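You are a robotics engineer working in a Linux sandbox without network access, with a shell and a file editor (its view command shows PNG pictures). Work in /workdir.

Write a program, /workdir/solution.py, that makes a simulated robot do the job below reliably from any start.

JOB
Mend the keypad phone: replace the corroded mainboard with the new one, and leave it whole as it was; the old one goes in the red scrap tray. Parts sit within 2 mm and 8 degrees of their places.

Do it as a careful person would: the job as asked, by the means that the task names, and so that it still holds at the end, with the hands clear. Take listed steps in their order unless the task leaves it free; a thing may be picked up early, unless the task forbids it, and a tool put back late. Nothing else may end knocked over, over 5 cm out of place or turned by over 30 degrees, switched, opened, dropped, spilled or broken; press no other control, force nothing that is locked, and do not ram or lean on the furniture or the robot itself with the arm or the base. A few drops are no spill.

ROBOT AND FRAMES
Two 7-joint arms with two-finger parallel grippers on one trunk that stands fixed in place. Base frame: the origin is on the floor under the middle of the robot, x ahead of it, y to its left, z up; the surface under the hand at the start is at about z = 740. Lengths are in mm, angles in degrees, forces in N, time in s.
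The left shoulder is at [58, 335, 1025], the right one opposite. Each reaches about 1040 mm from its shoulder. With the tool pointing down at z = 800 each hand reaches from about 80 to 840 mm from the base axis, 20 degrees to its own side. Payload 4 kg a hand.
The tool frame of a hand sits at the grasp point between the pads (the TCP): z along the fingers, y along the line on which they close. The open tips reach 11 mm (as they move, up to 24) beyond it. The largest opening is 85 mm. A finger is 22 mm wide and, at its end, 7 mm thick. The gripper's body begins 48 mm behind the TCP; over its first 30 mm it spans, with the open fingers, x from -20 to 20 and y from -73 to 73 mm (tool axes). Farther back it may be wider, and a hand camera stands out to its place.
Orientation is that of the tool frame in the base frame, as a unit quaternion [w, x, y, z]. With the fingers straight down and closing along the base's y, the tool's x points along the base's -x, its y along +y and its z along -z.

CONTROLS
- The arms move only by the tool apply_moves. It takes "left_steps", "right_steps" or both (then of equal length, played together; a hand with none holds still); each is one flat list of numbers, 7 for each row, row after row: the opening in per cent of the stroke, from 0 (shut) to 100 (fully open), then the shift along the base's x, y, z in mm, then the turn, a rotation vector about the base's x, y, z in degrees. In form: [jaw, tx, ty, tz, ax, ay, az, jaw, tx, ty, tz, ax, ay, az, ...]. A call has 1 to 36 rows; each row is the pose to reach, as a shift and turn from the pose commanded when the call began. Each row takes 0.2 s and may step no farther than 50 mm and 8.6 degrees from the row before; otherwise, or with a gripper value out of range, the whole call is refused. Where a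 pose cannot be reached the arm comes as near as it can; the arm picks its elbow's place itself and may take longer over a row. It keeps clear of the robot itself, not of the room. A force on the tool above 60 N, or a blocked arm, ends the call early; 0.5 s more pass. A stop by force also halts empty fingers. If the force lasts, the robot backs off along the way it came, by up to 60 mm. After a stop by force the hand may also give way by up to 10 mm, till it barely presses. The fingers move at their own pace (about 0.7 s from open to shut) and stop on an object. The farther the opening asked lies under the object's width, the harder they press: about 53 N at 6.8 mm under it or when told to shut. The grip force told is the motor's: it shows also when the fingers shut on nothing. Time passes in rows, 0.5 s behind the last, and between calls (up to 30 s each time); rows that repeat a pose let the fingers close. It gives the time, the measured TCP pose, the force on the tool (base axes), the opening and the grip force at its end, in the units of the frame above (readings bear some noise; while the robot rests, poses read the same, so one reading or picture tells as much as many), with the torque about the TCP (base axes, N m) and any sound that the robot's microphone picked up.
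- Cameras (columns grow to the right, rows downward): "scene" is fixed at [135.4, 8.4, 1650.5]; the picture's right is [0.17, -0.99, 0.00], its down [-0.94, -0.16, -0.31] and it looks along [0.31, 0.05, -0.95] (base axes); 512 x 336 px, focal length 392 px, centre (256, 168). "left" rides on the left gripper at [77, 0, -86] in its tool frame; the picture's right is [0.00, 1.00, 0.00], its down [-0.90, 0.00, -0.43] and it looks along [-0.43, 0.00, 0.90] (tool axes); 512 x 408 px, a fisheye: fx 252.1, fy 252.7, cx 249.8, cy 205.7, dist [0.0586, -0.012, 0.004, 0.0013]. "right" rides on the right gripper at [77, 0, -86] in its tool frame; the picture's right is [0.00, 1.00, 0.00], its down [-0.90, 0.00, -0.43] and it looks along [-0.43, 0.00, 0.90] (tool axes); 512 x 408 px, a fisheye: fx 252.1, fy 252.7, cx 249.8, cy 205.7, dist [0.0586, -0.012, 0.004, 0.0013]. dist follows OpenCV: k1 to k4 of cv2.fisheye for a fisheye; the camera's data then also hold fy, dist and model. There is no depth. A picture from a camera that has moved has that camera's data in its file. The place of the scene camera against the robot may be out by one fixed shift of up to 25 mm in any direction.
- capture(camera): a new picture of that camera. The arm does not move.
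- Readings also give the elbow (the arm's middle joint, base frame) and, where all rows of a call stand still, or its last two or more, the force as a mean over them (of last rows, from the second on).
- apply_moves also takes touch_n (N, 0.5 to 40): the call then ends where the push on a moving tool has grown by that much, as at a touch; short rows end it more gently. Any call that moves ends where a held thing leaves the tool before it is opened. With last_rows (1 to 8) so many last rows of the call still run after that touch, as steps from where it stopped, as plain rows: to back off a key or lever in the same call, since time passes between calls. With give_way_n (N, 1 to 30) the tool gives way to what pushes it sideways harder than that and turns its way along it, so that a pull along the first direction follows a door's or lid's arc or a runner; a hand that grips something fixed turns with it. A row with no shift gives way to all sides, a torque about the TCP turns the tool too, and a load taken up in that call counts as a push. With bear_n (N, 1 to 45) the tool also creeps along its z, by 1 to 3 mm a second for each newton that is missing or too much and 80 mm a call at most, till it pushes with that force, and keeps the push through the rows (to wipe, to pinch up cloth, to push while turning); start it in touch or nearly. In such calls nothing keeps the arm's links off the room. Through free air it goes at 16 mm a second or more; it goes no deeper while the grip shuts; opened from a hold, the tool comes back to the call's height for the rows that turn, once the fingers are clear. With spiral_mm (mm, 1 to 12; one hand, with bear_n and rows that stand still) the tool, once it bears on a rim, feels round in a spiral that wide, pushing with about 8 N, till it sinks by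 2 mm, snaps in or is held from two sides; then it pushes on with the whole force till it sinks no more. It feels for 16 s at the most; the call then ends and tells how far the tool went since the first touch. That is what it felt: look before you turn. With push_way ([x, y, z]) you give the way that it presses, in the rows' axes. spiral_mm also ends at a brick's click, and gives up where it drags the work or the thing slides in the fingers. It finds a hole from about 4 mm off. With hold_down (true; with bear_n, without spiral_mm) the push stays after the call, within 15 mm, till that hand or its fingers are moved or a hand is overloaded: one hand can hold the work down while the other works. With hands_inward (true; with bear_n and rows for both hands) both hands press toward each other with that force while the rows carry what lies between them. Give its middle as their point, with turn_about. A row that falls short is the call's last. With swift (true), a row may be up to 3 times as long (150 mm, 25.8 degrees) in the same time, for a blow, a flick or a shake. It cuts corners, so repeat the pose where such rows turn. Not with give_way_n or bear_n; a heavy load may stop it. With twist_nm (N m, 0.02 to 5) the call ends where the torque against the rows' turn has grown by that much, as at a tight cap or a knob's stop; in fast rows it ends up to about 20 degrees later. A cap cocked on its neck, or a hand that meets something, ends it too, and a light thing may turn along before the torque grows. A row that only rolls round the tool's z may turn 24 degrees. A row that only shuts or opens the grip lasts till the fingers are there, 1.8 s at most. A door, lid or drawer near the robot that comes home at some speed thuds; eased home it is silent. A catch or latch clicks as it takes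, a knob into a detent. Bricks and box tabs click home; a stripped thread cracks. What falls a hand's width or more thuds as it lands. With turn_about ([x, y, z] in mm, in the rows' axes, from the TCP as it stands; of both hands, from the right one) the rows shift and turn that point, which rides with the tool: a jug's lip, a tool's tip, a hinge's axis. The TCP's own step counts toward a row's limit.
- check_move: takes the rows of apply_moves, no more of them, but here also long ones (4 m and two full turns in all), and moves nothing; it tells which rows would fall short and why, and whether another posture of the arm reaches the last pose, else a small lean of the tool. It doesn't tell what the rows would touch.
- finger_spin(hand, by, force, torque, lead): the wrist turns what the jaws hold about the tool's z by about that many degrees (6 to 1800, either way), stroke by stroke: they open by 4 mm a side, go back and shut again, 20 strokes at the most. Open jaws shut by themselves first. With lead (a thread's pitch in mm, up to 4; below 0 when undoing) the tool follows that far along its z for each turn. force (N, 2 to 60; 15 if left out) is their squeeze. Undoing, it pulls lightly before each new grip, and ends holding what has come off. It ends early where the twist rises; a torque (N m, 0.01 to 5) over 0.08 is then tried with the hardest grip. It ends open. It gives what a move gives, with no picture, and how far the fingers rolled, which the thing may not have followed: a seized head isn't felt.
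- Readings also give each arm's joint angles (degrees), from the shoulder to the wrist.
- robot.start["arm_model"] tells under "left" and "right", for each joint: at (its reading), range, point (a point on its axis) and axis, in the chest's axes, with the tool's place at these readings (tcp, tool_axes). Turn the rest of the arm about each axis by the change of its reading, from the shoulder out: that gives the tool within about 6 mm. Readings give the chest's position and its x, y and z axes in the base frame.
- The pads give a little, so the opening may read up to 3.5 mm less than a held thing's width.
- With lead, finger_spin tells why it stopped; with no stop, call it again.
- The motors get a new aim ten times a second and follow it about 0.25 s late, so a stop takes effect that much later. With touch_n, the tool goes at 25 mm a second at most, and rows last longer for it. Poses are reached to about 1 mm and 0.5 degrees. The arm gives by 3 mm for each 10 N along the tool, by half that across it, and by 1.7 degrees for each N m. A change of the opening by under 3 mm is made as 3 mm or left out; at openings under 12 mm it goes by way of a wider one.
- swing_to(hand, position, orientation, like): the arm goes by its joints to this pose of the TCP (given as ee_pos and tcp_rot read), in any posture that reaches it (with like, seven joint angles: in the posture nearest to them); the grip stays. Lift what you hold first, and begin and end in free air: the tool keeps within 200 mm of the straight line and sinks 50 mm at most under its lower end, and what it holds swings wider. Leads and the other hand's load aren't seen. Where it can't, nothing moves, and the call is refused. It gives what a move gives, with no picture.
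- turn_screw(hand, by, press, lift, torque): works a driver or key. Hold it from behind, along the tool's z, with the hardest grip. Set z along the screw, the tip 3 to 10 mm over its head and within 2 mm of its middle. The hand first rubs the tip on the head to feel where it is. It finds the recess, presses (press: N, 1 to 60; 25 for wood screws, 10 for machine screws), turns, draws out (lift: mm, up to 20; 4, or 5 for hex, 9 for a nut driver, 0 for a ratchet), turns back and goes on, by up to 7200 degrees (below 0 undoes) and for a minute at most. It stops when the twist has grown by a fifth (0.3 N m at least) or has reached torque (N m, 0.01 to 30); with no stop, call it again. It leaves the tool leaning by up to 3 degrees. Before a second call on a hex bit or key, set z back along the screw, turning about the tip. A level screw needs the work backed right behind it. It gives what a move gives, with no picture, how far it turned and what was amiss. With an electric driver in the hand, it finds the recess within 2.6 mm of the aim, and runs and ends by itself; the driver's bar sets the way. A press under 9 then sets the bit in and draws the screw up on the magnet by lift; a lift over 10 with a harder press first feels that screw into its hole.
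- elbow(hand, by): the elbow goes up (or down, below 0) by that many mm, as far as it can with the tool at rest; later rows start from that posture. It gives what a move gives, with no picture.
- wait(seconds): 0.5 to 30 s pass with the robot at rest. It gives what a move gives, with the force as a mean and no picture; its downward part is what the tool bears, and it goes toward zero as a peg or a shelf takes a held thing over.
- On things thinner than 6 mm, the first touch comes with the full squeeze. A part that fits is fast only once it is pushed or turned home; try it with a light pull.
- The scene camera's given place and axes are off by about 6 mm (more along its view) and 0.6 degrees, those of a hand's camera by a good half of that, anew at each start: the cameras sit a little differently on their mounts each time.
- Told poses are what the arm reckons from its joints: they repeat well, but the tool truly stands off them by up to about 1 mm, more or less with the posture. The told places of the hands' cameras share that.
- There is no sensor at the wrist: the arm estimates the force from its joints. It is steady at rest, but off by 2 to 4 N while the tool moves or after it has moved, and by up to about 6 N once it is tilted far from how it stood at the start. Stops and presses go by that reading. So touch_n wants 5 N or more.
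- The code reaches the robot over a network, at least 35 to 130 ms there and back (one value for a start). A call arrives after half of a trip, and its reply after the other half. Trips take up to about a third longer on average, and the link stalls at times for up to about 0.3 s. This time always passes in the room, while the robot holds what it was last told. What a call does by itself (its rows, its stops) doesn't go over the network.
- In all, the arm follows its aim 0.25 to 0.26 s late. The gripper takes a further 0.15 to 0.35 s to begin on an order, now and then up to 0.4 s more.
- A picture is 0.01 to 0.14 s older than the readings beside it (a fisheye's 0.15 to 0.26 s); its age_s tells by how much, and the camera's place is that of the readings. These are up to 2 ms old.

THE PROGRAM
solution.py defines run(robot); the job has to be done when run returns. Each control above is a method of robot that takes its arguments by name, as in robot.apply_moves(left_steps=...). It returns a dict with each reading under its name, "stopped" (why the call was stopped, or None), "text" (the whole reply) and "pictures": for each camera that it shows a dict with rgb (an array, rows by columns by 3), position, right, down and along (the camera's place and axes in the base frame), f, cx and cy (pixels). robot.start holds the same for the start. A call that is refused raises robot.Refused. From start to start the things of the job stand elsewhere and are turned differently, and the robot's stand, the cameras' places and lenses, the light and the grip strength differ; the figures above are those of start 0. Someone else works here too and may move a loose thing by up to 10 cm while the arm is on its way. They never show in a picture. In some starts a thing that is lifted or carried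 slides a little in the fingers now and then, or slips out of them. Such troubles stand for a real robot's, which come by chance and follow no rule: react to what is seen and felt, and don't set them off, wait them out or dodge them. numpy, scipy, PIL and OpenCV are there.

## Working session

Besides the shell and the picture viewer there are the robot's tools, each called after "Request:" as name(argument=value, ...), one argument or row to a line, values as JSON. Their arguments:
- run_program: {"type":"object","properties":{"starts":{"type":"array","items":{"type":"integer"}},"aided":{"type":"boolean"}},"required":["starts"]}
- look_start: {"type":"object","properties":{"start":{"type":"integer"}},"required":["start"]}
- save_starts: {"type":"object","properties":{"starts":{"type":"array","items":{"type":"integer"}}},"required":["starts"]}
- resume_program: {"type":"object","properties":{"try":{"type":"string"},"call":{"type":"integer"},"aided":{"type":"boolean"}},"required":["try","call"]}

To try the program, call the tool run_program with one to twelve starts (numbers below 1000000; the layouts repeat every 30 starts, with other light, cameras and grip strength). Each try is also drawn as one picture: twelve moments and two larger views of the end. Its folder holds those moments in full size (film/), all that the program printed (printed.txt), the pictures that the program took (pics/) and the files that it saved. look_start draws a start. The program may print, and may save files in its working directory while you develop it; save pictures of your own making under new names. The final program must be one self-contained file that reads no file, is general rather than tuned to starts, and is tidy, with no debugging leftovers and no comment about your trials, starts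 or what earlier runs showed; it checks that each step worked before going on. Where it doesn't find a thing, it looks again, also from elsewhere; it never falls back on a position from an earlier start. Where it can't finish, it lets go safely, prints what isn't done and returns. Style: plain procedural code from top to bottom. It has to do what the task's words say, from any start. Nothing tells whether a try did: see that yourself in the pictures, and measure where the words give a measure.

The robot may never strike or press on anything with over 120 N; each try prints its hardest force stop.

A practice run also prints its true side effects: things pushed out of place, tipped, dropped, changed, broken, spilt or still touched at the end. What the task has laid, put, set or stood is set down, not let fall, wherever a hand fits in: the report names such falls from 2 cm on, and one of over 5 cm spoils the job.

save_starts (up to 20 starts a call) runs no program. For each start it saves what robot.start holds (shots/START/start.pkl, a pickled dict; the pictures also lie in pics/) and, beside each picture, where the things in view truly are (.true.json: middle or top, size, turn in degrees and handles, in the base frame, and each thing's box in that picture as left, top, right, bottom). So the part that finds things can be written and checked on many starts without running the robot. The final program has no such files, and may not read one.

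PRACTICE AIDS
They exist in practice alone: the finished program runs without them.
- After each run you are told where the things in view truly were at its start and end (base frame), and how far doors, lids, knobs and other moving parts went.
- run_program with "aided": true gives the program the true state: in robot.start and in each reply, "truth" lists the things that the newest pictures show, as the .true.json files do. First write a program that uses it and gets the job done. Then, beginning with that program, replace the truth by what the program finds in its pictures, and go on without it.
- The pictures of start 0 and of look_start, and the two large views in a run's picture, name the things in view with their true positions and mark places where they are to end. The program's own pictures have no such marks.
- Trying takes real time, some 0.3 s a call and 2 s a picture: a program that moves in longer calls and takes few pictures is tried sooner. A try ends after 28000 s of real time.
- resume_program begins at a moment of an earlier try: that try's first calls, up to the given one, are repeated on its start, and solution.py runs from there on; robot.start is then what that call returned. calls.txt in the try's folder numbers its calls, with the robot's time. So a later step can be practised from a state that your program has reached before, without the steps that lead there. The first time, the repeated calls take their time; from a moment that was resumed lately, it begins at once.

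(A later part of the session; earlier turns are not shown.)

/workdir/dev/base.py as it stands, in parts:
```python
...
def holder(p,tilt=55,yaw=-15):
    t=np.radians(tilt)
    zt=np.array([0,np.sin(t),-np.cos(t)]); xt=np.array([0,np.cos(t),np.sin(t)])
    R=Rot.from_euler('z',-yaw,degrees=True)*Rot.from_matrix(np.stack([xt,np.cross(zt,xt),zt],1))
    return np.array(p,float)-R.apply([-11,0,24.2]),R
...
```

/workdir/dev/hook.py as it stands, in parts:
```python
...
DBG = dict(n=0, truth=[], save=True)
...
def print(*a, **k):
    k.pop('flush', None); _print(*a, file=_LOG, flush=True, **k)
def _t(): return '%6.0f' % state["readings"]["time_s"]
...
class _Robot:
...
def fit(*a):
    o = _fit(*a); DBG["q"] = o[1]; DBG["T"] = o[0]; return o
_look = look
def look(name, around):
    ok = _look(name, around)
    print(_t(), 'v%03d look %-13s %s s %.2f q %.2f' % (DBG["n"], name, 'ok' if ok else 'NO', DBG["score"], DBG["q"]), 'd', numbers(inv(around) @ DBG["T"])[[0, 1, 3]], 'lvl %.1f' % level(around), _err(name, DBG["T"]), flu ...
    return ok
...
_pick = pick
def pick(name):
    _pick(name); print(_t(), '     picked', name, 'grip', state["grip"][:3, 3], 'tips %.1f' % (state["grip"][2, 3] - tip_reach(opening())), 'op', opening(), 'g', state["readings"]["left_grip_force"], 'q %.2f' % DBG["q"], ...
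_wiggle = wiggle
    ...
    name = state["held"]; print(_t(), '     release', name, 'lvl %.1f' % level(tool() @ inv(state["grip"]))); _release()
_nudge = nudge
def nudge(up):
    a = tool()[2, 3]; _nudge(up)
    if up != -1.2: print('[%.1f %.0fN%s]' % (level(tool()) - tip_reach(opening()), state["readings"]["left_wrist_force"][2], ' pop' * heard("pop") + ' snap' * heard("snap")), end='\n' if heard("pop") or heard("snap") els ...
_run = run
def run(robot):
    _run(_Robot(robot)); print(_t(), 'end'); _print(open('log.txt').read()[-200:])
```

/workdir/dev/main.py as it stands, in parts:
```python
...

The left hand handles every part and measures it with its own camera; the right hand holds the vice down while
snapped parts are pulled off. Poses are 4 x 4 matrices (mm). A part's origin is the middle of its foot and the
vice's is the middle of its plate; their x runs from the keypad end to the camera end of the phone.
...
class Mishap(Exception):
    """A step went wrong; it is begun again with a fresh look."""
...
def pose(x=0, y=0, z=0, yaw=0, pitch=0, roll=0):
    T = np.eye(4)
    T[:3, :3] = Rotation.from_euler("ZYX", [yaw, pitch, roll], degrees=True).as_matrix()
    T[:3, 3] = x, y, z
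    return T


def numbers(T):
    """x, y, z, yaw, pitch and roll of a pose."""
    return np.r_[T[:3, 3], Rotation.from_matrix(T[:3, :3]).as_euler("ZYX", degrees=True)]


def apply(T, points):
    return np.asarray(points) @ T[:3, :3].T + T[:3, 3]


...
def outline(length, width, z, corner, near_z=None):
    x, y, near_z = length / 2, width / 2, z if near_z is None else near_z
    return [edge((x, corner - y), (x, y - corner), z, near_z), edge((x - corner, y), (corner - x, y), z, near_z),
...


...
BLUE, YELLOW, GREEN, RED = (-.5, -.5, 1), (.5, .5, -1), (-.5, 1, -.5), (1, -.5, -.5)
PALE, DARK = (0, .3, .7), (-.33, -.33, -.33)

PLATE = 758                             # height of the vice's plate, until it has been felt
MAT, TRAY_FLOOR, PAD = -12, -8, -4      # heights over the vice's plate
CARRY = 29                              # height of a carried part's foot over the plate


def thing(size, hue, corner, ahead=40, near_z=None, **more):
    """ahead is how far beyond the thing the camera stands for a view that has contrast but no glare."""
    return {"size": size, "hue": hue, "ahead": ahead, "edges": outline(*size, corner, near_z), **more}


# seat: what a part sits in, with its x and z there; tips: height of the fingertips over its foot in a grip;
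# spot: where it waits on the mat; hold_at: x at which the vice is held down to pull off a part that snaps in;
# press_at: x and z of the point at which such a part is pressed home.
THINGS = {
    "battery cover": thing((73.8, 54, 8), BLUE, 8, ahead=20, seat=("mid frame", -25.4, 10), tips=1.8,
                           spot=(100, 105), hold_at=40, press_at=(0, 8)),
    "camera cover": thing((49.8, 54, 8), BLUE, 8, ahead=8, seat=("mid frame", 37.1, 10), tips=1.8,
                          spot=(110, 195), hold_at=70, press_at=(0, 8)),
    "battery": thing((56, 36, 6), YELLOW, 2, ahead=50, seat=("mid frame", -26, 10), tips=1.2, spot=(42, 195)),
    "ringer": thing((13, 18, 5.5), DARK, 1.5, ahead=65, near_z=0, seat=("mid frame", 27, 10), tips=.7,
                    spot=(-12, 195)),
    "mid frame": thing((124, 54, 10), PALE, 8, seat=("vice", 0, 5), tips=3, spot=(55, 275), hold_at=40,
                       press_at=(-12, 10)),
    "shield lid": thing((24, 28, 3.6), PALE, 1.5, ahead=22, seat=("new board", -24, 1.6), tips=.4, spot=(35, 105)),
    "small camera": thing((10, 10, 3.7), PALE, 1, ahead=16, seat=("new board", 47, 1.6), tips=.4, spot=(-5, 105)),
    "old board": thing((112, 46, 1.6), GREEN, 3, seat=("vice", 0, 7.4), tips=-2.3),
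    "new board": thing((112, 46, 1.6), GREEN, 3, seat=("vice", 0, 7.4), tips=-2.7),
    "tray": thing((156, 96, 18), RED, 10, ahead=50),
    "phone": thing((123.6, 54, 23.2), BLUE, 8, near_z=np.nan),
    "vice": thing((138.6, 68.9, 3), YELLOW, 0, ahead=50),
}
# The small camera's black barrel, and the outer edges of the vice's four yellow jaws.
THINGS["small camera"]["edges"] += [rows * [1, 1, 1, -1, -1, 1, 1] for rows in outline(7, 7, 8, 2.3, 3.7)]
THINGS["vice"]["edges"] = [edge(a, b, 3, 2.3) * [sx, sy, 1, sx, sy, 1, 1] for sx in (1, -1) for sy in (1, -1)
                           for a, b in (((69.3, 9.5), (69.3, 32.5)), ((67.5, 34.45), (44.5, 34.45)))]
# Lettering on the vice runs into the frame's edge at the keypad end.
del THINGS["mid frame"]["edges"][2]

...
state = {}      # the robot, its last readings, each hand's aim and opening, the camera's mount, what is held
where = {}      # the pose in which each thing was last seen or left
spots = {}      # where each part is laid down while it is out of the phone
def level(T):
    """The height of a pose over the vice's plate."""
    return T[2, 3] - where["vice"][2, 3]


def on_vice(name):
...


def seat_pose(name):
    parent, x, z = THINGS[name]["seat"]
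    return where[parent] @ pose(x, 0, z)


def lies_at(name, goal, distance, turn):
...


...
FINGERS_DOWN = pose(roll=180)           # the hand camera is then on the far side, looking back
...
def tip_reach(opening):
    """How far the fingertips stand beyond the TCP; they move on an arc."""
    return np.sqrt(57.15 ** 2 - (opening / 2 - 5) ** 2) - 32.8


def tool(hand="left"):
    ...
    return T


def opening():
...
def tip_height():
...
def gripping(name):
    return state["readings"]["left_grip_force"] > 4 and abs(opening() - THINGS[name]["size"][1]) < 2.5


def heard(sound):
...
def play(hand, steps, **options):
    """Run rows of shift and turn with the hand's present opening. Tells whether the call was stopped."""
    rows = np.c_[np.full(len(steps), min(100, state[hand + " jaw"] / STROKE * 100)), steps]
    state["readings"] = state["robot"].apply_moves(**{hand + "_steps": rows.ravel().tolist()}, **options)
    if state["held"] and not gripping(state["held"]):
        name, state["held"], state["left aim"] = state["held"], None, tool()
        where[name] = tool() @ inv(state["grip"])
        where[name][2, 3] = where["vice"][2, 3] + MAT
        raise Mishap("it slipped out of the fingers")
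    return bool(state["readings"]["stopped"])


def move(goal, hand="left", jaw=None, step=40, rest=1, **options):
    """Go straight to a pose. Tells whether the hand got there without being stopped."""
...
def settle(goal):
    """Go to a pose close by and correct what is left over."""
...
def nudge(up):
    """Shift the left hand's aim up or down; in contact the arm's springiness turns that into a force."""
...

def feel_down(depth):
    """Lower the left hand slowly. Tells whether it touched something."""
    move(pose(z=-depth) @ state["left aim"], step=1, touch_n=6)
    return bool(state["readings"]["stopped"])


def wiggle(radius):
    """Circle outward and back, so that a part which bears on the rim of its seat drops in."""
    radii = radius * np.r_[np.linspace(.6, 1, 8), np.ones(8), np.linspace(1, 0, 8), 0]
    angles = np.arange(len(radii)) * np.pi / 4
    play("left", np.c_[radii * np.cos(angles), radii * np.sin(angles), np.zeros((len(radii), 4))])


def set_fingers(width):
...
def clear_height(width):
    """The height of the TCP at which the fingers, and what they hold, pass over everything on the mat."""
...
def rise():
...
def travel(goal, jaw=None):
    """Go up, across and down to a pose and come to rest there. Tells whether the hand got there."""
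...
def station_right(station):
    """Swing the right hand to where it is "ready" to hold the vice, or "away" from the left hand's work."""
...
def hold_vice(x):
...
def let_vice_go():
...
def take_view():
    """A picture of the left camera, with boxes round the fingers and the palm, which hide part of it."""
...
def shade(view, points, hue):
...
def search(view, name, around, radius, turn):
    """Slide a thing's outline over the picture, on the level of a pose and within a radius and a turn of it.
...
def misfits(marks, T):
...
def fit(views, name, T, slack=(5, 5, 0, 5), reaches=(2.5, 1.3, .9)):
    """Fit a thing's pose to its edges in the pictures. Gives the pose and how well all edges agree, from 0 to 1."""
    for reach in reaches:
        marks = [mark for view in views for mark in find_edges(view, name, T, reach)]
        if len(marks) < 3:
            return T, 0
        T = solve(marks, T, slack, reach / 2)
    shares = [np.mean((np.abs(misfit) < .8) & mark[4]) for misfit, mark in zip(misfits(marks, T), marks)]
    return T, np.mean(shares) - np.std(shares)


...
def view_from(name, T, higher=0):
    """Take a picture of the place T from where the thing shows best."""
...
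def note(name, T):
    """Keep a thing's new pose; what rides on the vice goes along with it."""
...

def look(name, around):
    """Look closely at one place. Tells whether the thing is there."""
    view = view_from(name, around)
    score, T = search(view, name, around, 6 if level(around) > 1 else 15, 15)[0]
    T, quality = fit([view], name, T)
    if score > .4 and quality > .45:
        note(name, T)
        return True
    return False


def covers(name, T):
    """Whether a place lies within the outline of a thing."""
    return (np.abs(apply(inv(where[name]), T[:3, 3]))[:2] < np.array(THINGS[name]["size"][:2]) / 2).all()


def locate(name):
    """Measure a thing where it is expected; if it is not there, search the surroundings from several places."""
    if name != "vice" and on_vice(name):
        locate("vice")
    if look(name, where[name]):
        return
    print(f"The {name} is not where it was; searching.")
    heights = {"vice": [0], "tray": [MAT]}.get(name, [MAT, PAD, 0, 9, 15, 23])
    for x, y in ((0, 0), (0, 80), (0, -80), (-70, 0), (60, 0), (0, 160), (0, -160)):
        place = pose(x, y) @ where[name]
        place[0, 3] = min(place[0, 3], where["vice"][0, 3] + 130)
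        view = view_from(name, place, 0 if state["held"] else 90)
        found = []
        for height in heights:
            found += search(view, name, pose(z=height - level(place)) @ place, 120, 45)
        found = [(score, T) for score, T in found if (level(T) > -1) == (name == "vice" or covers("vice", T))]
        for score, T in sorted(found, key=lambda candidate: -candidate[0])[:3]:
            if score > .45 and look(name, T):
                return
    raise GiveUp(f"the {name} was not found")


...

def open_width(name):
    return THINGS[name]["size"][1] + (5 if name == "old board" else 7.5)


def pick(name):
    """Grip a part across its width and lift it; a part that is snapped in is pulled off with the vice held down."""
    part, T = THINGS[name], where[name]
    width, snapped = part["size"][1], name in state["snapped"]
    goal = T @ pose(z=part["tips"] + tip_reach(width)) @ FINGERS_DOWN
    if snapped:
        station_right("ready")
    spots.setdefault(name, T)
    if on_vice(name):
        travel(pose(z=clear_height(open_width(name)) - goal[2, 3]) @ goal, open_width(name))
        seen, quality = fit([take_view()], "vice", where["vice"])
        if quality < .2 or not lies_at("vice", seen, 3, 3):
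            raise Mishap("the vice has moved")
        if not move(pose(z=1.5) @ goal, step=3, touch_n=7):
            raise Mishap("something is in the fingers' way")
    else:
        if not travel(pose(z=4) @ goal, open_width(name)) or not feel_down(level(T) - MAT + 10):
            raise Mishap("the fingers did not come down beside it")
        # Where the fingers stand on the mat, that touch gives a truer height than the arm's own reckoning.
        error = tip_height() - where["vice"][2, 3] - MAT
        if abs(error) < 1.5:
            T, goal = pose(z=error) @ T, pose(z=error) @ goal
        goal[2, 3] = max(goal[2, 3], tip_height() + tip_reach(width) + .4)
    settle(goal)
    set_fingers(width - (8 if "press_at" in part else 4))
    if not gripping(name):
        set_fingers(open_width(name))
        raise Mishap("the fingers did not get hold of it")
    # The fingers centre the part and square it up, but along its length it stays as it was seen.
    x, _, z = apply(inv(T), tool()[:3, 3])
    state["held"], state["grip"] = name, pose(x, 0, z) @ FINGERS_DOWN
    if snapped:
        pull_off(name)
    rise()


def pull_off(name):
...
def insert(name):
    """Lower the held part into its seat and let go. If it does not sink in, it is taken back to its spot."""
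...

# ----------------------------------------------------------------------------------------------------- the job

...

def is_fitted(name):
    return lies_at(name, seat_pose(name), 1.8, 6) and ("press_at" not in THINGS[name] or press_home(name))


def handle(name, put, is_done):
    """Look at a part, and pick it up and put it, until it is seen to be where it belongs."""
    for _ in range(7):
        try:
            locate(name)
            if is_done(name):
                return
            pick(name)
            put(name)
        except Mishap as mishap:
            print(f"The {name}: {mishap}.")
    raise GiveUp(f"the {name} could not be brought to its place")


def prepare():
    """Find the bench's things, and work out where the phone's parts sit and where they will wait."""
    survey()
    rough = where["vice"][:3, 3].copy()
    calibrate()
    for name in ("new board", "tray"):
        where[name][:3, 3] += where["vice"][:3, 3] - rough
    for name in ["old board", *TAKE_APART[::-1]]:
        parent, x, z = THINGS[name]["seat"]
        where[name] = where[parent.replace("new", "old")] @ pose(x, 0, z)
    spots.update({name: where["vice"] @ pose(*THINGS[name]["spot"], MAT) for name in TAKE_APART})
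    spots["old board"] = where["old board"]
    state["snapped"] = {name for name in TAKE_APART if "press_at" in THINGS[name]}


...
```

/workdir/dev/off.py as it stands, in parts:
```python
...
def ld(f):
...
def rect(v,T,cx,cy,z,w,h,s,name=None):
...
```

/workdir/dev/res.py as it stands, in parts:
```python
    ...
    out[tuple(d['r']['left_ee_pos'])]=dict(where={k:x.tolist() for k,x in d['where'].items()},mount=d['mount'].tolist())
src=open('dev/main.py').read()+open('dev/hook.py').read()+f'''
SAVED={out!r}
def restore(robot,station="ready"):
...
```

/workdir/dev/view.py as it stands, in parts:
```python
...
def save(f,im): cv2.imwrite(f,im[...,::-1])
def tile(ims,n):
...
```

Request:
resume_program(
  try="030_start0",
  call=120,
  aided=true,
)

```text
start 0: the program ran to its end; ended at 197 s after 21 calls; force stops 0; side effects: none; picture: runs/031_start0/film.png
truly, at the start (base frame, mm): new mainboard middle [485.0, 0.0, 756.0], turned -90.0 degrees; front shell middle [430.0, 115.0, 763.0], turned -90.0 degrees; mid frame middle [430.0, 115.0, 769.0], turned -90.0 degrees; battery cover middle [405.0, 115.0, 777.0], turned -90.0 degrees; camera cover middle [467.0, 115.0, 777.0], turned -90.0 degrees; red scrap tray top [385.0, -120.0, 750.0], turned -90.0 degrees; scrap tray middle [385.0, -120.0, 755.0], turned -90.0 degrees; phone vice middle [430.0, 115.0, 754.0], turned -90.0 degrees; grey work board middle [430.0, 115.0, 747.0], turned -90.0 degrees; keypad phone leaflet middle [722.0, 77.0, 873.0], turned -95.0 degrees
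truly, at the end (base frame, mm): new mainboard middle [485.0, 0.0, 756.0], turned -90.0 degrees; small camera middle [478.0, 117.0, 771.0], turned -89.0 degrees; slim battery middle [471.0, 309.0, 749.0], turned -90.0 degrees; ringer middle [417.0, 309.0, 749.0], turned -90.0 degrees; front shell middle [431.0, 117.0, 763.0], turned -89.0 degrees; mid frame middle [431.0, 116.0, 770.0], turned -89.0 degrees; battery cover middle [530.0, 220.0, 750.0], turned -90.0 degrees; camera cover middle [540.0, 310.0, 750.0], turned -90.0 degrees; red scrap tray top [385.0, -119.0, 750.0], turned -90.0 degrees; phone vice middle [431.0, 117.0, 754.0], turned -89.0 degrees; grey work board middle [430.0, 116.0, 747.0], turned -90.0 degrees; scrap tray middle [385.0, -119.0, 755.0], turned -90.0 degrees; keypad phone leaflet middle [722.0, 77.0, 873.0], turned -95.0 degrees
54.9 51.9 [1.0, 1.5, 2.0] [0.3, 0.23, 0.02] False
<4N 0.64Nm r-7.7 z25.5><2N 0.72Nm r-7.7 z25.5><2N 1.11Nm r-7.8 z25.5><6N 0.41Nm r-8.9 z27.5 POP>
54.9
   {'front shell': ([757.0, 767.0], 0), 'mid frame': ([764.0, 777.0], 1), 'phone vice': ([745.0, 761.0], 0)}
   {'front shell': ([757.0, 767.0], 0), 'mid frame': ([764.0, 776.0], 0), 'phone vice': ([745.0, 761.0], 0)}
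   {'front shell': ([757.0, 767.0], 0), 'mid frame': ([764.0, 776.0], 0), 'phone vice': ([745.0, 761.0], 0)}
```

```bash
cd /workdir; cat > /tmp/a.py <<'E'
import sys,re; sys.path.insert(0,'dev')
from off import *
ims=[]
for r in ['030_start1','030_start2','030_start9','030_start26']:
  for l in open(f'runs/{r}/log.txt'):
    m=re.search(r'(v\d+) look (old|new) board +ok',l)
    if not m: continue
    v=ld(f'runs/{r}/{m[1]}.pkl'); n=m[2]+' board'
    ts=[t for t in v['d']['truth'] if 'mainboard' in t['name'] and 'centre' in t]
    t=min(ts,key=lambda t:norm(np.array(t['centre'][:2])-v['tool'][:2,3]-[37,0])-t['centre'][2]/100)
    T=pose(*t['centre'][:2],t['foot_top_z'][0]); T,q=fit([v],n,T)
    P=apply(T,np.stack(np.broadcast_arrays(np.arange(-50,51)[:,None],np.arange(-20,21)[None,:],1.6),-1))
    c=np.dstack([shade(v,P,e) for e in np.eye(3)])
    red=cv2.blur((c[...,0]-c[...,1])/c.sum(-1),(3,3))
    print(r,m[1],n,t['name'],round(q,2),[float(np.mean(red>k).round(3)) for k in (-.03,0,.03)], np.percentile(red,[50,99]))
    if len(ims)<12: ims.append(rect(v,T,0,0,1.6,52,118,3))
save('/tmp/o.png',tile(ims,12))
E
python /tmp/a.py
```

```text
030_start1 v038 old board corroded mainboard 1.0 [0.136, 0.075, 0.043] [-0.13  0.09]
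030_start1 v041 old board corroded mainboard 1.0 [0.136, 0.074, 0.045] [-0.13  0.09]
030_start1 v043 new board new mainboard 0.86 [0.085, 0.0, 0.0] [-0.18 -0.01]
030_start1 v046 new board new mainboard 1.0 [0.085, 0.0, 0.0] [-0.17 -0.01]
030_start2 v035 old board corroded mainboard 1.0 [0.141, 0.071, 0.036] [-0.11  0.08]
030_start2 v042 old board new mainboard 0.86 [0.096, 0.0, 0.0] [-0.15 -0.02]
030_start2 v045 old board new mainboard 1.0 [0.088, 0.0, 0.0] [-0.15 -0.02]
030_start2 v057 new board new mainboard 1.0 [0.09, 0.0, 0.0] [-0.15 -0.02]
030_start2 v060 new board new mainboard 0.97 [0.091, 0.0, 0.0] [-0.14 -0.02]
030_start9 v035 old board corroded mainboard 0.93 [0.145, 0.072, 0.041] [-0.11  0.08]
030_start9 v038 old board corroded mainboard 1.0 [0.147, 0.077, 0.044] [-0.11  0.09]
030_start9 v040 new board new mainboard 0.86 [0.095, 0.0, 0.0] [-0.16 -0.01]
030_start9 v043 new board new mainboard 1.0 [0.092, 0.0, 0.0] [-0.15 -0.01]
030_start26 v051 old board corroded mainboard 1.0 [0.163, 0.091, 0.055] [-0.12  0.1 ]
030_start26 v058 old board new mainboard 0.86 [0.1, 0.001, 0.0] [-0.16 -0.  ]
030_start26 v063 old board corroded mainboard 0.0 [0.106, 0.0, 0.0] [-0.17 -0.  ]
030_start26 v069 new board new mainboard 1.0 [0.098, 0.0, 0.0] [-0.17 -0.  ]
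030_start26 v072 new board new mainboard 1.0 [0.099, 0.001, 0.0] [-0.15 -0.  ]
```

View /tmp/o.png

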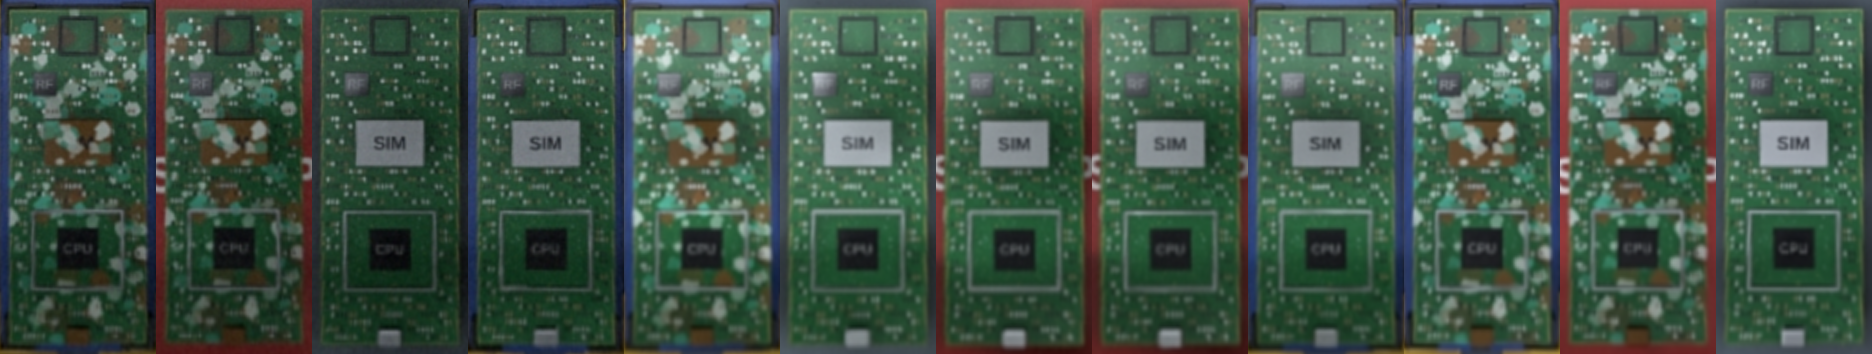

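```bash
cd /workdir; cat > /tmp/a.py <<'E'
import sys,re; sys.path.insert(0,'dev')
from off import *
from view import top
v=ld('runs/030_start9/v013.pkl'); V=v['d']['where']['vice']
ims=[]
for f in ['v013','v025']:
    v=ld(f'runs/030_start9/{f}.pkl')
    im=rect(v,V,10,190,-8,340,340,2.2).copy()
    for y in range(40,360,20):
        u=int((190+170-y)*2.2); cv2.putText(im,str(y),(u-12,14),0,.4,(255,255,0))
        for x in range(-140,180,20):
            w=int((10+170-x)*2.2); cv2.circle(im,(u,w),1,(255,0,0),-1); cv2.putText(im,str(x),(0,w+4),0,.4,(255,255,0))
    ims.append(im)
save('/tmp/o.png',tile(ims,2))
E
python /tmp/a.py
```

```text
(no output)
```

View /tmp/o.png

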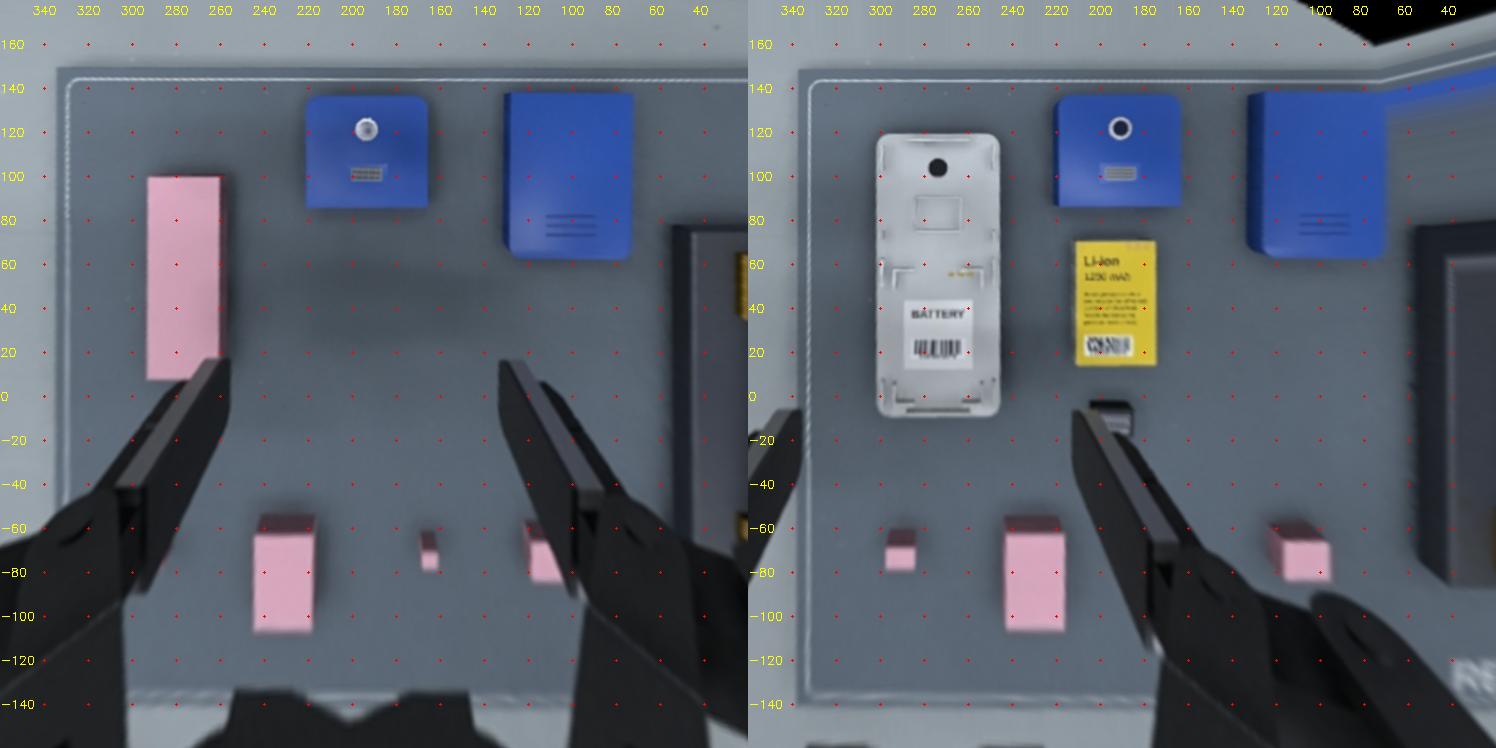

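```bash
cd /workdir; cat > dev/x5.py <<'E'
def run(robot):
    robot=restore(robot,"away")
    R=lambda:state['readings']
    V=where['vice']
    def touch(label,x,y,z,jaw):
        g=V@pose(x,y,z+tip_reach(jaw))@FINGERS_DOWN
        travel(pose(z=5)@g,jaw); feel_down(10); a=tip_height()-V[2,3]; nudge(-1.2)
        _print(label,'%.2f %.2f'%(a,tip_height()-V[2,3]),opening(),R()['left_wrist_force'])
    touch('socket',47,0,10,0); touch('bare',30,-8,9,0); touch('sim',11,0,11,0); touch('fence',-12,0,10,0); touch('cpu',-24,0,10,0)
    touch('socket 10.5',47,0,10,10.5); touch('socket 17.5',47,0,9,17.5); touch('fence 28.5',-24,0,10,28.5); touch('fence 35.5',-24,0,9,35.5)
    touch('rim 46.5',0,0,5,47.5); touch('plate 78',0,0,0,78); touch('plate 61.5',0,0,0,61.5); touch('plate 0',0,44,0,0)
    for j in (0,17.5,35.5,61.5): touch('mat',0,130,-12,j)
    touch('lid top',35,105,-8,0); touch('cam top',-5,105,-4,0); touch('ringer top',-12,195,-6,0); touch('batt top',42,195,-6,0); touch('door top',100,105,-4,0); touch('frame top',43,275,-2,0)
E
python dev/res.py dev/x5.py 030_start9:v043
```

```text
030_start9 v043 time 347.1 call 229
```

Request:
resume_program(
  try="030_start9",
  call=229,
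)

```text
start 9: the program ran to its end; ended at 558 s after 114 calls; force stops 0; side effects: kp mid is still touched; picture: runs/032_start9/film.png
truly, at the start (base frame, mm): new mainboard middle [435.0, -50.0, 756.0], turned -90.0 degrees; front shell middle [380.0, 65.0, 763.0], turned -90.0 degrees; mid frame middle [380.0, 65.0, 769.0], turned -90.0 degrees; battery cover middle [355.0, 65.0, 777.0], turned -90.0 degrees; camera cover middle [417.0, 65.0, 777.0], turned -90.0 degrees; red scrap tray top [335.0, -170.0, 750.0], turned -90.0 degrees; keypad phone leaflet middle [684.0, 73.0, 873.0], turned -100.0 degrees; phone vice middle [380.0, 65.0, 754.0], turned -90.0 degrees; grey work board middle [380.0, 65.0, 747.0], turned -90.0 degrees; scrap tray middle [335.0, -170.0, 755.0], turned -90.0 degrees
truly, at the end (base frame, mm): new mainboard middle [381.0, 66.0, 768.0], turned -89.0 degrees; shield lid middle [416.0, 169.0, 748.0], turned -91.0 degrees; small camera middle [376.0, 170.0, 750.0], turned -90.0 degrees; slim battery middle [423.0, 259.0, 749.0], turned -90.0 degrees; ringer middle [369.0, 260.0, 749.0], turned -91.0 degrees; front shell middle [381.0, 67.0, 763.0], turned -89.0 degrees; mid frame middle [437.0, 339.0, 752.0], turned -90.0 degrees; battery cover middle [481.0, 169.0, 750.0], turned -90.0 degrees; camera cover middle [492.0, 259.0, 750.0], turned -90.0 degrees; corroded mainboard middle [336.0, -170.0, 752.0], turned -90.0 degrees; red scrap tray top [335.0, -169.0, 750.0], turned -90.0 degrees; grey work board middle [380.0, 66.0, 747.0], turned -90.0 degrees; phone vice middle [381.0, 67.0, 754.0], turned -89.0 degrees; scrap tray middle [335.0, -169.0, 755.0], turned -90.0 degrees; keypad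 phone leaflet middle [684.0, 73.0, 873.0], turned -100.0 degrees
socket 9.69 9.59 0.0 [-1.9, -0.3, 3.4]
bare 11.79 11.79 0.0 [-1.2, 2.1, 4.2]
sim 11.89 11.79 0.0 [-2.3, 0.8, 4.5]
fence 9.39 9.39 0.0 [-2.0, -0.7, 2.6]
cpu 8.19 8.09 0.0 [-1.4, 0.6, 4.2]
socket 10.5 9.78 9.68 10.7 [-0.5, 0.4, 3.1]
socket 17.5 8.61 8.21 18.0 [-2.1, 1.5, 5.0]
fence 28.5 8.64 8.50 29.3 [-2.7, 1.0, 3.3]
fence 35.5 8.37 8.27 36.0 [-1.4, 0.7, 4.0]
rim 46.5 4.94 4.84 48.1 [-1.8, 0.0, 4.4]
plate 78 0.19 -0.01 78.0 [-2.4, 0.3, 3.9]
plate 61.5 0.16 0.06 62.1 [-2.0, 0.8, 3.9]
plate 0 -0.61 -0.71 0.0 [-1.2, 1.7, 4.3]
mat -12.91 -13.01 0.0 [-3.0, 0.6, 4.4]
mat -12.49 -12.59 18.0 [-2.3, 0.3, 3.8]
mat -5.53 -5.83 36.0 [-1.4, 1.1, 3.4]
mat -8.94 -9.14 62.1 [-1.5, -0.4, 3.8]
lid top -9.01 -9.11 0.0 [-1.8, 0.6, 4.6]
cam top -5.01 -5.11 0.0 [-1.5, 0.9, 1.9]
ringer top -7.21 -7.31 0.0 [-1.7, 0.9, 4.0]
batt top -6.81 -6.91 0.0 [-0.7, 0.2, 2.6]
door top -4.41 -4.51 0.0 [-2.1, 0.0, 3.0]
frame top -3.11 -3.01 0.0 [-1.7, 1.8, 5.5]
```

```bash
cd /workdir; sed -i 's|return np.sqrt(57.15 \*\* 2 - (opening / 2 - 5) \*\* 2) - 32.8$|return np.sqrt(57.15 ** 2 - (opening / 2 - 5) ** 2) - 32.8 + opening / 110|' dev/main.py; grep -n "57.15" dev/main.py; cat > dev/x5.py <<'E'
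def run(robot):
    robot=restore(robot,"away")
    R=lambda:state['readings']
    for name,hs in (('shield lid',(.4,1.2,1.8,2.4,3.0)),('small camera',(.4,1.2,1.8,2.4,3.0)),('old board',(.1,.5,.9)),('new board',(-2,-1,0,.6))):
        T=where[name]; w=THINGS[name]['size'][1]; o=w+5
        g=T@pose(z=tip_reach(w)+(4 if name!='new board' else 0))@FINGERS_DOWN
        travel(g,o); feel_down(12); floor=tip_height()+(2.4 if name=='new board' else 0); _print(name,'floor',floor-where['vice'][2,3])
        for h in hs:
            g[2,3]=floor+h+tip_reach(w); settle(g); set_fingers(w-4)
            _print('   tips %.1f -> %.2f'%(h,tip_height()-floor),opening(),R()['left_grip_force'],R()['left_wrist_force']); set_fingers(o)
    rise()
E
python dev/res.py dev/x5.py 030_start9:v043
```

```text
136:    return np.sqrt(57.15 ** 2 - (opening / 2 - 5) ** 2) - 32.8 + opening / 110
030_start9 v043 time 347.1 call 229
```

Request:
resume_program(
  try="030_start9",
  call=229,
)

```text
start 9: the program ran to its end; ended at 498 s after 98 calls; force stops 0; side effects: none; picture: runs/033_start9/film.png
truly, at the start (base frame, mm): new mainboard middle [435.0, -50.0, 756.0], turned -90.0 degrees; front shell middle [380.0, 65.0, 763.0], turned -90.0 degrees; mid frame middle [380.0, 65.0, 769.0], turned -90.0 degrees; battery cover middle [355.0, 65.0, 777.0], turned -90.0 degrees; camera cover middle [417.0, 65.0, 777.0], turned -90.0 degrees; red scrap tray top [335.0, -170.0, 750.0], turned -90.0 degrees; keypad phone leaflet middle [684.0, 73.0, 873.0], turned -100.0 degrees; phone vice middle [380.0, 65.0, 754.0], turned -90.0 degrees; grey work board middle [380.0, 65.0, 747.0], turned -90.0 degrees; scrap tray middle [335.0, -170.0, 755.0], turned -90.0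 degrees
truly, at the end (base frame, mm): new mainboard middle [381.0, 67.0, 768.0], turned -89.0 degrees; shield lid middle [416.0, 169.0, 748.0], turned -91.0 degrees; small camera middle [375.0, 169.0, 750.0], turned -90.0 degrees; slim battery middle [423.0, 259.0, 749.0], turned -90.0 degrees; ringer middle [369.0, 260.0, 749.0], turned -91.0 degrees; front shell middle [381.0, 67.0, 763.0], turned -89.0 degrees; mid frame middle [437.0, 339.0, 752.0], turned -90.0 degrees; battery cover middle [481.0, 169.0, 750.0], turned -90.0 degrees; camera cover middle [492.0, 259.0, 750.0], turned -90.0 degrees; corroded mainboard middle [336.0, -169.0, 752.0], turned -90.0 degrees; red scrap tray top [335.0, -169.0, 750.0], turned -90.0 degrees; phone vice middle [381.0, 67.0, 754.0], turned -89.0 degrees; grey work board middle [380.0, 66.0, 747.0], turned -90.0 degrees; scrap tray middle [335.0, -169.0, 755.0], turned -90.0 degrees; keypad phone leaflet middle [684.0, 73.0, 873.0], turned -100.0 degrees
shield lid floor -12.646949867881858
   tips 0.4 -> 0.59 28.1 24.6 [-2.3, 0.1, 1.9]
   tips 1.2 -> 3.08 24.9 0.7 [-1.7, -1.8, 5.2]
   tips 1.8 -> 3.46 24.4 0.4 [-0.7, 0.1, 5.4]
   tips 2.4 -> 3.46 24.4 0.1 [-1.1, 0.1, 3.2]
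   tips 3.0 -> 3.36 24.4 0.4 [-1.3, 0.2, 3.8]
small camera floor -12.605688772797748
   tips 0.4 -> 0.39 9.9 27.2 [-1.7, -0.1, 0.2]
   tips 1.2 -> 1.29 9.9 27.2 [-1.6, -0.5, 0.9]
   tips 1.8 -> 1.29 9.9 27.8 [-1.1, 0.2, 1.2]
   tips 2.4 -> 3.63 7.2 2.6 [-0.7, -0.3, 3.0]
   tips 3.0 -> 3.23 7.2 37.5 [-0.1, 0.8, 4.1]
old board floor -9.022192374022325
   tips 0.1 -> 1.40 42.0 0.4 [-1.6, 0.5, 4.2]
   tips 0.5 -> 1.10 42.0 0.0 [-0.8, 0.3, 2.7]
   tips 0.9 -> 1.34 42.3 0.2 [-0.2, -0.4, 2.6]
new board floor 6.6694666070368385
   tips -2.0 -> -2.09 46.1 24.9 [-2.4, 0.8, 0.5]
   tips -1.0 -> 1.16 40.9 0.4 [-2.8, 0.1, 6.7]
   tips 0.0 -> 1.05 42.3 0.0 [-0.8, 0.3, 3.9]
   tips 0.6 -> 1.05 42.3 0.1 [-1.0, 1.3, 1.9]
```

```bash
cd /workdir; cp dev/main.py dev/main_v1.py; python - <<'E'
s=open('dev/main.py').read()
def rep(a,b):
    global s
    assert s.count(a)==1,(a,s.count(a)); s=s.replace(a,b)
def between(a,b,new):
    global s
    i=s.index(a); j=s.index(b,i); s=s[:i]+new+s[j:]

between('PLATE = 758','# The small camera\'s black barrel','''PLATE = 758                             # height of the vice's plate, until it has been felt
MAT, TRAY_FLOOR, PAD = -12.3, -8.3, -4.3    # heights over the vice's plate
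CARRY = 29                              # height of a carried part's foot over the plate


def thing(size, hue, corner, ahead=40, near_z=None, **more):
    return {"size": size, "hue": hue, "ahead": ahead, "edges": outline(*size, corner, near_z),
            "grip": (0, size[1], 0), "top": (0, size[2]), **more}


# ahead: how far beyond a thing the camera stands for a view that has contrast but no glare;
# seat: what a part sits in, with its x and z there; spot: where it waits on the mat, out of the later parts' way;
# grip: x and width of the place where it is held, and z of the surface beside that place;
# tips: height of the fingertips over that surface; top: x and z of the point at which it is felt and pressed;
# hold_at: x at which the vice is held down to unclip a part that snaps in.
# A board is too thin to be pinched off a flat surface, so it is held by its SIM holder.
BOARD = dict(seat=("vice", 0, 7.4), grip=(11, 22, 1.6), tips=.2, top=(11, 5.1))
THINGS = {
    "battery cover": thing((73.8, 54, 8), BLUE, 8, ahead=20, seat=("mid frame", -25.4, 10), tips=1.8,
                           spot=(105, 215), hold_at=40),
    "camera cover": thing((49.8, 54, 8), BLUE, 8, ahead=8, seat=("mid frame", 37.1, 10), tips=1.8,
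                          spot=(-25, 285), hold_at=70),
    "battery": thing((56, 36, 6), YELLOW, 2, ahead=50, seat=("mid frame", -26, 10), tips=1.5, spot=(25, 205)),
    "ringer": thing((13, 18, 5.5), DARK, 1.5, ahead=65, near_z=0, seat=("mid frame", 27, 10), tips=1.5,
                    spot=(-32, 198)),
    "mid frame": thing((124, 54, 10), PALE, 8, seat=("vice", 0, 5), tips=3, spot=(62, 125), hold_at=40,
                       top=(-12, 10)),
    "shield lid": thing((24, 28, 3.6), PALE, 1.5, ahead=22, seat=("new board", -24, 1.6), tips=.2, spot=(-32, 140)),
    "small camera": thing((10, 10, 3.7), PALE, 1, ahead=16, seat=("new board", 47, 1.6), tips=.9, spot=(-32, 90),
                          top=(0, 8)),
    "old board": thing((112, 46, 1.6), GREEN, 3, **BOARD),
    "new board": thing((112, 46, 1.6), GREEN, 3, **BOARD),
    "tray": thing((156, 96, 18), RED, 10, ahead=50),
    "phone": thing((123.6, 54, 23.2), BLUE, 8, near_z=np.nan),
    "vice": thing((138.6, 68.9, 3), YELLOW, 0, ahead=50),
}
''')
rep('''def seat_pose(name):''','''def in_phone(name):
    return level(where[name]) > 3 and abs(numbers(inv(where["vice"]) @ where[name])[1]) < 4


def seat_pose(name):''')
rep('abs(opening() - THINGS[name]["size"][1]) < 2.5','abs(opening() - THINGS[name]["grip"][1]) < 2')
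rep('''        where[name][2, 3] = where["vice"][2, 3] + MAT
''','''        x, y, _, yaw = numbers(inv(where["vice"]) @ where[name])[:4]
        where[name] = where["vice"] @ pose(x, y, MAT, yaw)
''')
between('def feel_down(depth):','def wiggle(','''def feel_down(depth):
    """Advance the left hand slowly along its fingers. Tells whether it touched something."""
    move(state["left aim"] @ pose(z=depth), step=1, touch_n=6)
    return bool(state["readings"]["stopped"])


''')
rep('''    shares = [np.mean((np.abs(misfit) < .8) & mark[4]) for misfit, mark in zip(misfits(marks, T), marks)]
''','''    shares = [np.mean((np.abs(misfit - np.clip(np.median(misfit), -.6, .6)) < .8) & mark[4])
              for misfit, mark in zip(misfits(marks, T), marks)]
''')
between('def look(name, around):','def covers(','''def shows_rust(view, T):
    """Whether the board at a pose has brown patches."""
    points = apply(T, np.stack(np.broadcast_arrays(np.arange(-50, 51)[:, None], np.arange(-20, 21), 1.6), -1))
    brown = shade(view, points, (1, -1, 0)) / (shade(view, points, (1, 1, 1)) + 1)
    return np.percentile(cv2.blur(brown, (3, 3)), 99) > .04


def look(name, around):
    """Look closely at one place. Tells whether the thing is there."""
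    view = view_from(name, around)
    score, rough = search(view, name, around, 6 if level(around) > 1 else 15, 15)[0]
    T, quality = fit([view], name, rough)
    if quality < .6 and "seat" in THINGS[name]:
        # The part may lie higher, lower or aslant.
        free, free_quality = fit([view], name, rough, (5, 5, 8, 5, 8, 8), (4, 2.5, 1.3, .9))
        if free_quality > quality + .2 and level(free) > MAT - 3:
            T, quality = free, free_quality
    if score < .4 or quality < .45 or ("board" in name and shows_rust(view, T) != (name == "old board")):
        return False
    note(name, T)
    return True


''')
rep('''    if name != "vice" and on_vice(name):
        locate("vice")''','''    if in_phone(name):
        locate("vice")''')
between('def open_width(name):','# ----------------------------------------------------------------------------------------------------- the job','''def open_width(name):
    return THINGS[name]["grip"][1] + 7.5


def hover(name, goal, jaw):
    """Bring the open fingers over a part. One that is in the phone must not have been moved away meanwhile."""
    if in_phone(name):
        travel(pose(z=clear_height(jaw) - goal[2, 3]) @ goal, jaw)
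        seen, quality = fit([take_view()], "vice", where["vice"])
        if quality < .2 or not lies_at("vice", seen, 3, 3):
            raise Mishap("the vice has moved")
    if not travel(goal, jaw):
        raise Mishap("something is in the fingers' way")


def unclip(name):
    """Lever a part out of its clips, the left finger on the layer below it and the right one on the part.
    A straight pull could draw the whole phone out of the vice."""
    station_right("ready")
    pivot = where[name] @ pose(0, 27, -3.2)
    goal = pivot @ pose(roll=-8) @ pose(0, -27.8, tip_reach(55)) @ FINGERS_DOWN
    hover(name, pose(z=1) @ goal, 63)
    settle(goal)
    hold_vice(THINGS[name]["hold_at"])
    set_fingers(47)
    about = (pivot - tool())[:3, 3].tolist()
    for _ in range(14):
        if heard("pop") or abs(opening() - 55) > 2:
            break
        play("left", [np.r_[0, 0, 0, -.4 * pivot[:3, 0]]] * 3, turn_about=about)
    if heard("pop"):
        state["snapped"].remove(name)
    state["left aim"] = tool()
    set_fingers(65)
    let_vice_go()
    rise()
    if name in state["snapped"]:
        raise Mishap("its clips did not open")


def pick(name):
    """Grip a loose part across its width and lift it."""
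    part, T = THINGS[name], where[name]
    x, width, beside = part["grip"]
    spots.setdefault(name, T)
    hover(name, T @ pose(x, 0, beside + 5 + tip_reach(open_width(name))) @ FINGERS_DOWN, open_width(name))
    height = beside + part["tips"]
    if feel_down(7):
        # A touch beside the part gives a truer height than the arm's own reckoning.
        touched = apply(inv(T), tool()[:3, 3])[2] - tip_reach(opening())
        if abs(touched - beside) < 1.5:
            T = T @ pose(z=touched - beside)
        else:
            height = max(height, touched + .2)
    settle(T @ pose(x, 0, height + tip_reach(width)) @ FINGERS_DOWN)
    set_fingers(width - (8 if width > 40 else 4))
    if not gripping(name):
        set_fingers(open_width(name))
        raise Mishap("the fingers did not get hold of it")
    # The fingers centre the part and square it up, but along its length it stays as it was seen.
    x, _, z = apply(inv(T), tool()[:3, 3])
    state["held"], state["grip"] = name, pose(x, 0, z) @ FINGERS_DOWN
    rise()


def release():
    name, state["held"] = state["held"], None
    where[name] = tool() @ inv(state["grip"])
    set_fingers(open_width(name))
    rise()


def lay_down(place):
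    """Set the held part down by touch at a place on the mat, on a pad or in the tray."""
    name, goal = state["held"], place @ state["grip"]
    if travel(pose(z=max(PAD - level(place), 0) + 4) @ goal):
        feel_down(level(tool() @ inv(state["grip"])) - MAT + 4)
    release()
    if abs(level(where[name]) - level(place)) < 2:
        where[name][2, 3] = place[2, 3]


def insert(name):
    """Lower the held part into its seat and let go. If it does not sink in, it is taken back to its spot."""
    if on_vice(name) or where[name][2, 2] < np.cos(np.radians(2)):
        lay_down(spots[name])
        raise Mishap("it lay askew and is taken anew")
    locate("vice")
    if THINGS[name]["seat"][0] == "new board":
        look("new board", where["new board"])
    goal = pose(z=1.1 if "hold_at" in THINGS[name] else 0) @ seat_pose(name) @ state["grip"]
    high = 9
    if travel(pose(z=high) @ goal):
        for radius in (1.4, 2.2, 2.2):
            settle(pose(z=min(high + 1, 9)) @ goal)
            feel_down(high + 4)
            nudge(-1.2)
            wiggle(radius)
            high = tool()[2, 3] - goal[2, 3]
            if high < 1:
                break
    if high > 2:
        lay_down(spots[name])
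        raise Mishap("it did not go into its seat")
    release()
    where[name] = seat_pose(name)


def sits_home(name):
    """Feel with the shut fingertips whether a part lies flat in its seat; one with clips is pressed in first."""
    x, z = THINGS[name]["top"]
    goal = seat_pose(name) @ pose(x, 0, z + tip_reach(0)) @ FINGERS_DOWN
    touched = travel(pose(z=5) @ goal, 0) and feel_down(7)
    has_clips = "hold_at" in THINGS[name]
    if touched and has_clips and tool()[2, 3] < goal[2, 3] + 3:
        for _ in range(9):
            if heard("snap"):
                state["snapped"].add(name)
                break
            nudge(-2)
    proud = tool()[2, 3] - goal[2, 3]
    rise()
    return touched and (name in state["snapped"] if has_clips else proud < .6)


''')
between('def is_fitted(name):','def handle(','''def is_fitted(name):
    return lies_at(name, seat_pose(name), 2.2, 6) and sits_home(name)


''')
rep('''            if is_done(name):
                return
            pick(name)
            put(name)''','''            if is_done(name):
                return
            if name in state["snapped"]:
                unclip(name)
                locate(name)
            pick(name)
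            put(name)''')
rep('if "press_at" in THINGS[name]}','if "hold_at" in THINGS[name]}')
rep('''The left hand handles every part and measures it with its own camera; the right hand holds the vice down while
snapped parts are pulled off. Poses''','''The left hand handles every part and measures it with its own camera; the right hand holds the vice down while
parts are unclipped. Poses''')
open('dev/main.py','w').write(s)

h=open('dev/hook.py').read()
h=h[:h.index('_nudge = nudge')]+'''_nudge = nudge
def nudge(up):
    _nudge(up)
    if up != -1.2: print('[%.1f %.0fN%s]' % (level(tool()) - tip_reach(opening()), state["readings"]["left_wrist_force"][2], ' pop' * heard("pop") + ' snap' * heard("snap")), end=' ')
_feel_down = feel_down
def feel_down(d):
    o = _feel_down(d); DBG["touch"] = (tip_height() - where["vice"][2, 3]) if o else np.nan; return o
_sits_home = sits_home
def sits_home(name):
    o = _sits_home(name); print(_t(), '     home', name, o, 'proud %.2f' % (DBG["touch"] - level(seat_pose(name)) - THINGS[name]["top"][1])); return o
_run = run
def run(robot):
    _run(_Robot(robot)); print(_t(), 'end'); _print(open('log.txt').read()[-100:])
'''
h=h.replace('''    _pick(name); print(_t(), '     picked', name,''','''    l = level(where[name]); _pick(name); print(_t(), '     picked', name, 'touch %.1f' % (DBG["touch"] - l),''')
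h=h.replace('''DBG["q"] = o[1];''','''DBG["q"] = o[1]; DBG["free"] = len(a) > 4;''')
h=h.replace('''numbers(inv(around) @ DBG["T"])[[0, 1, 3]],''','''numbers(inv(around) @ DBG["T"])[[0, 1, 3] if not DBG["free"] else slice(6)],''')
open('dev/hook.py','w').write(h)
E
cat dev/main.py dev/hook.py > solution.py; python -c "import ast;ast.parse(open('solution.py').read())"
```

```text
(no output)
```

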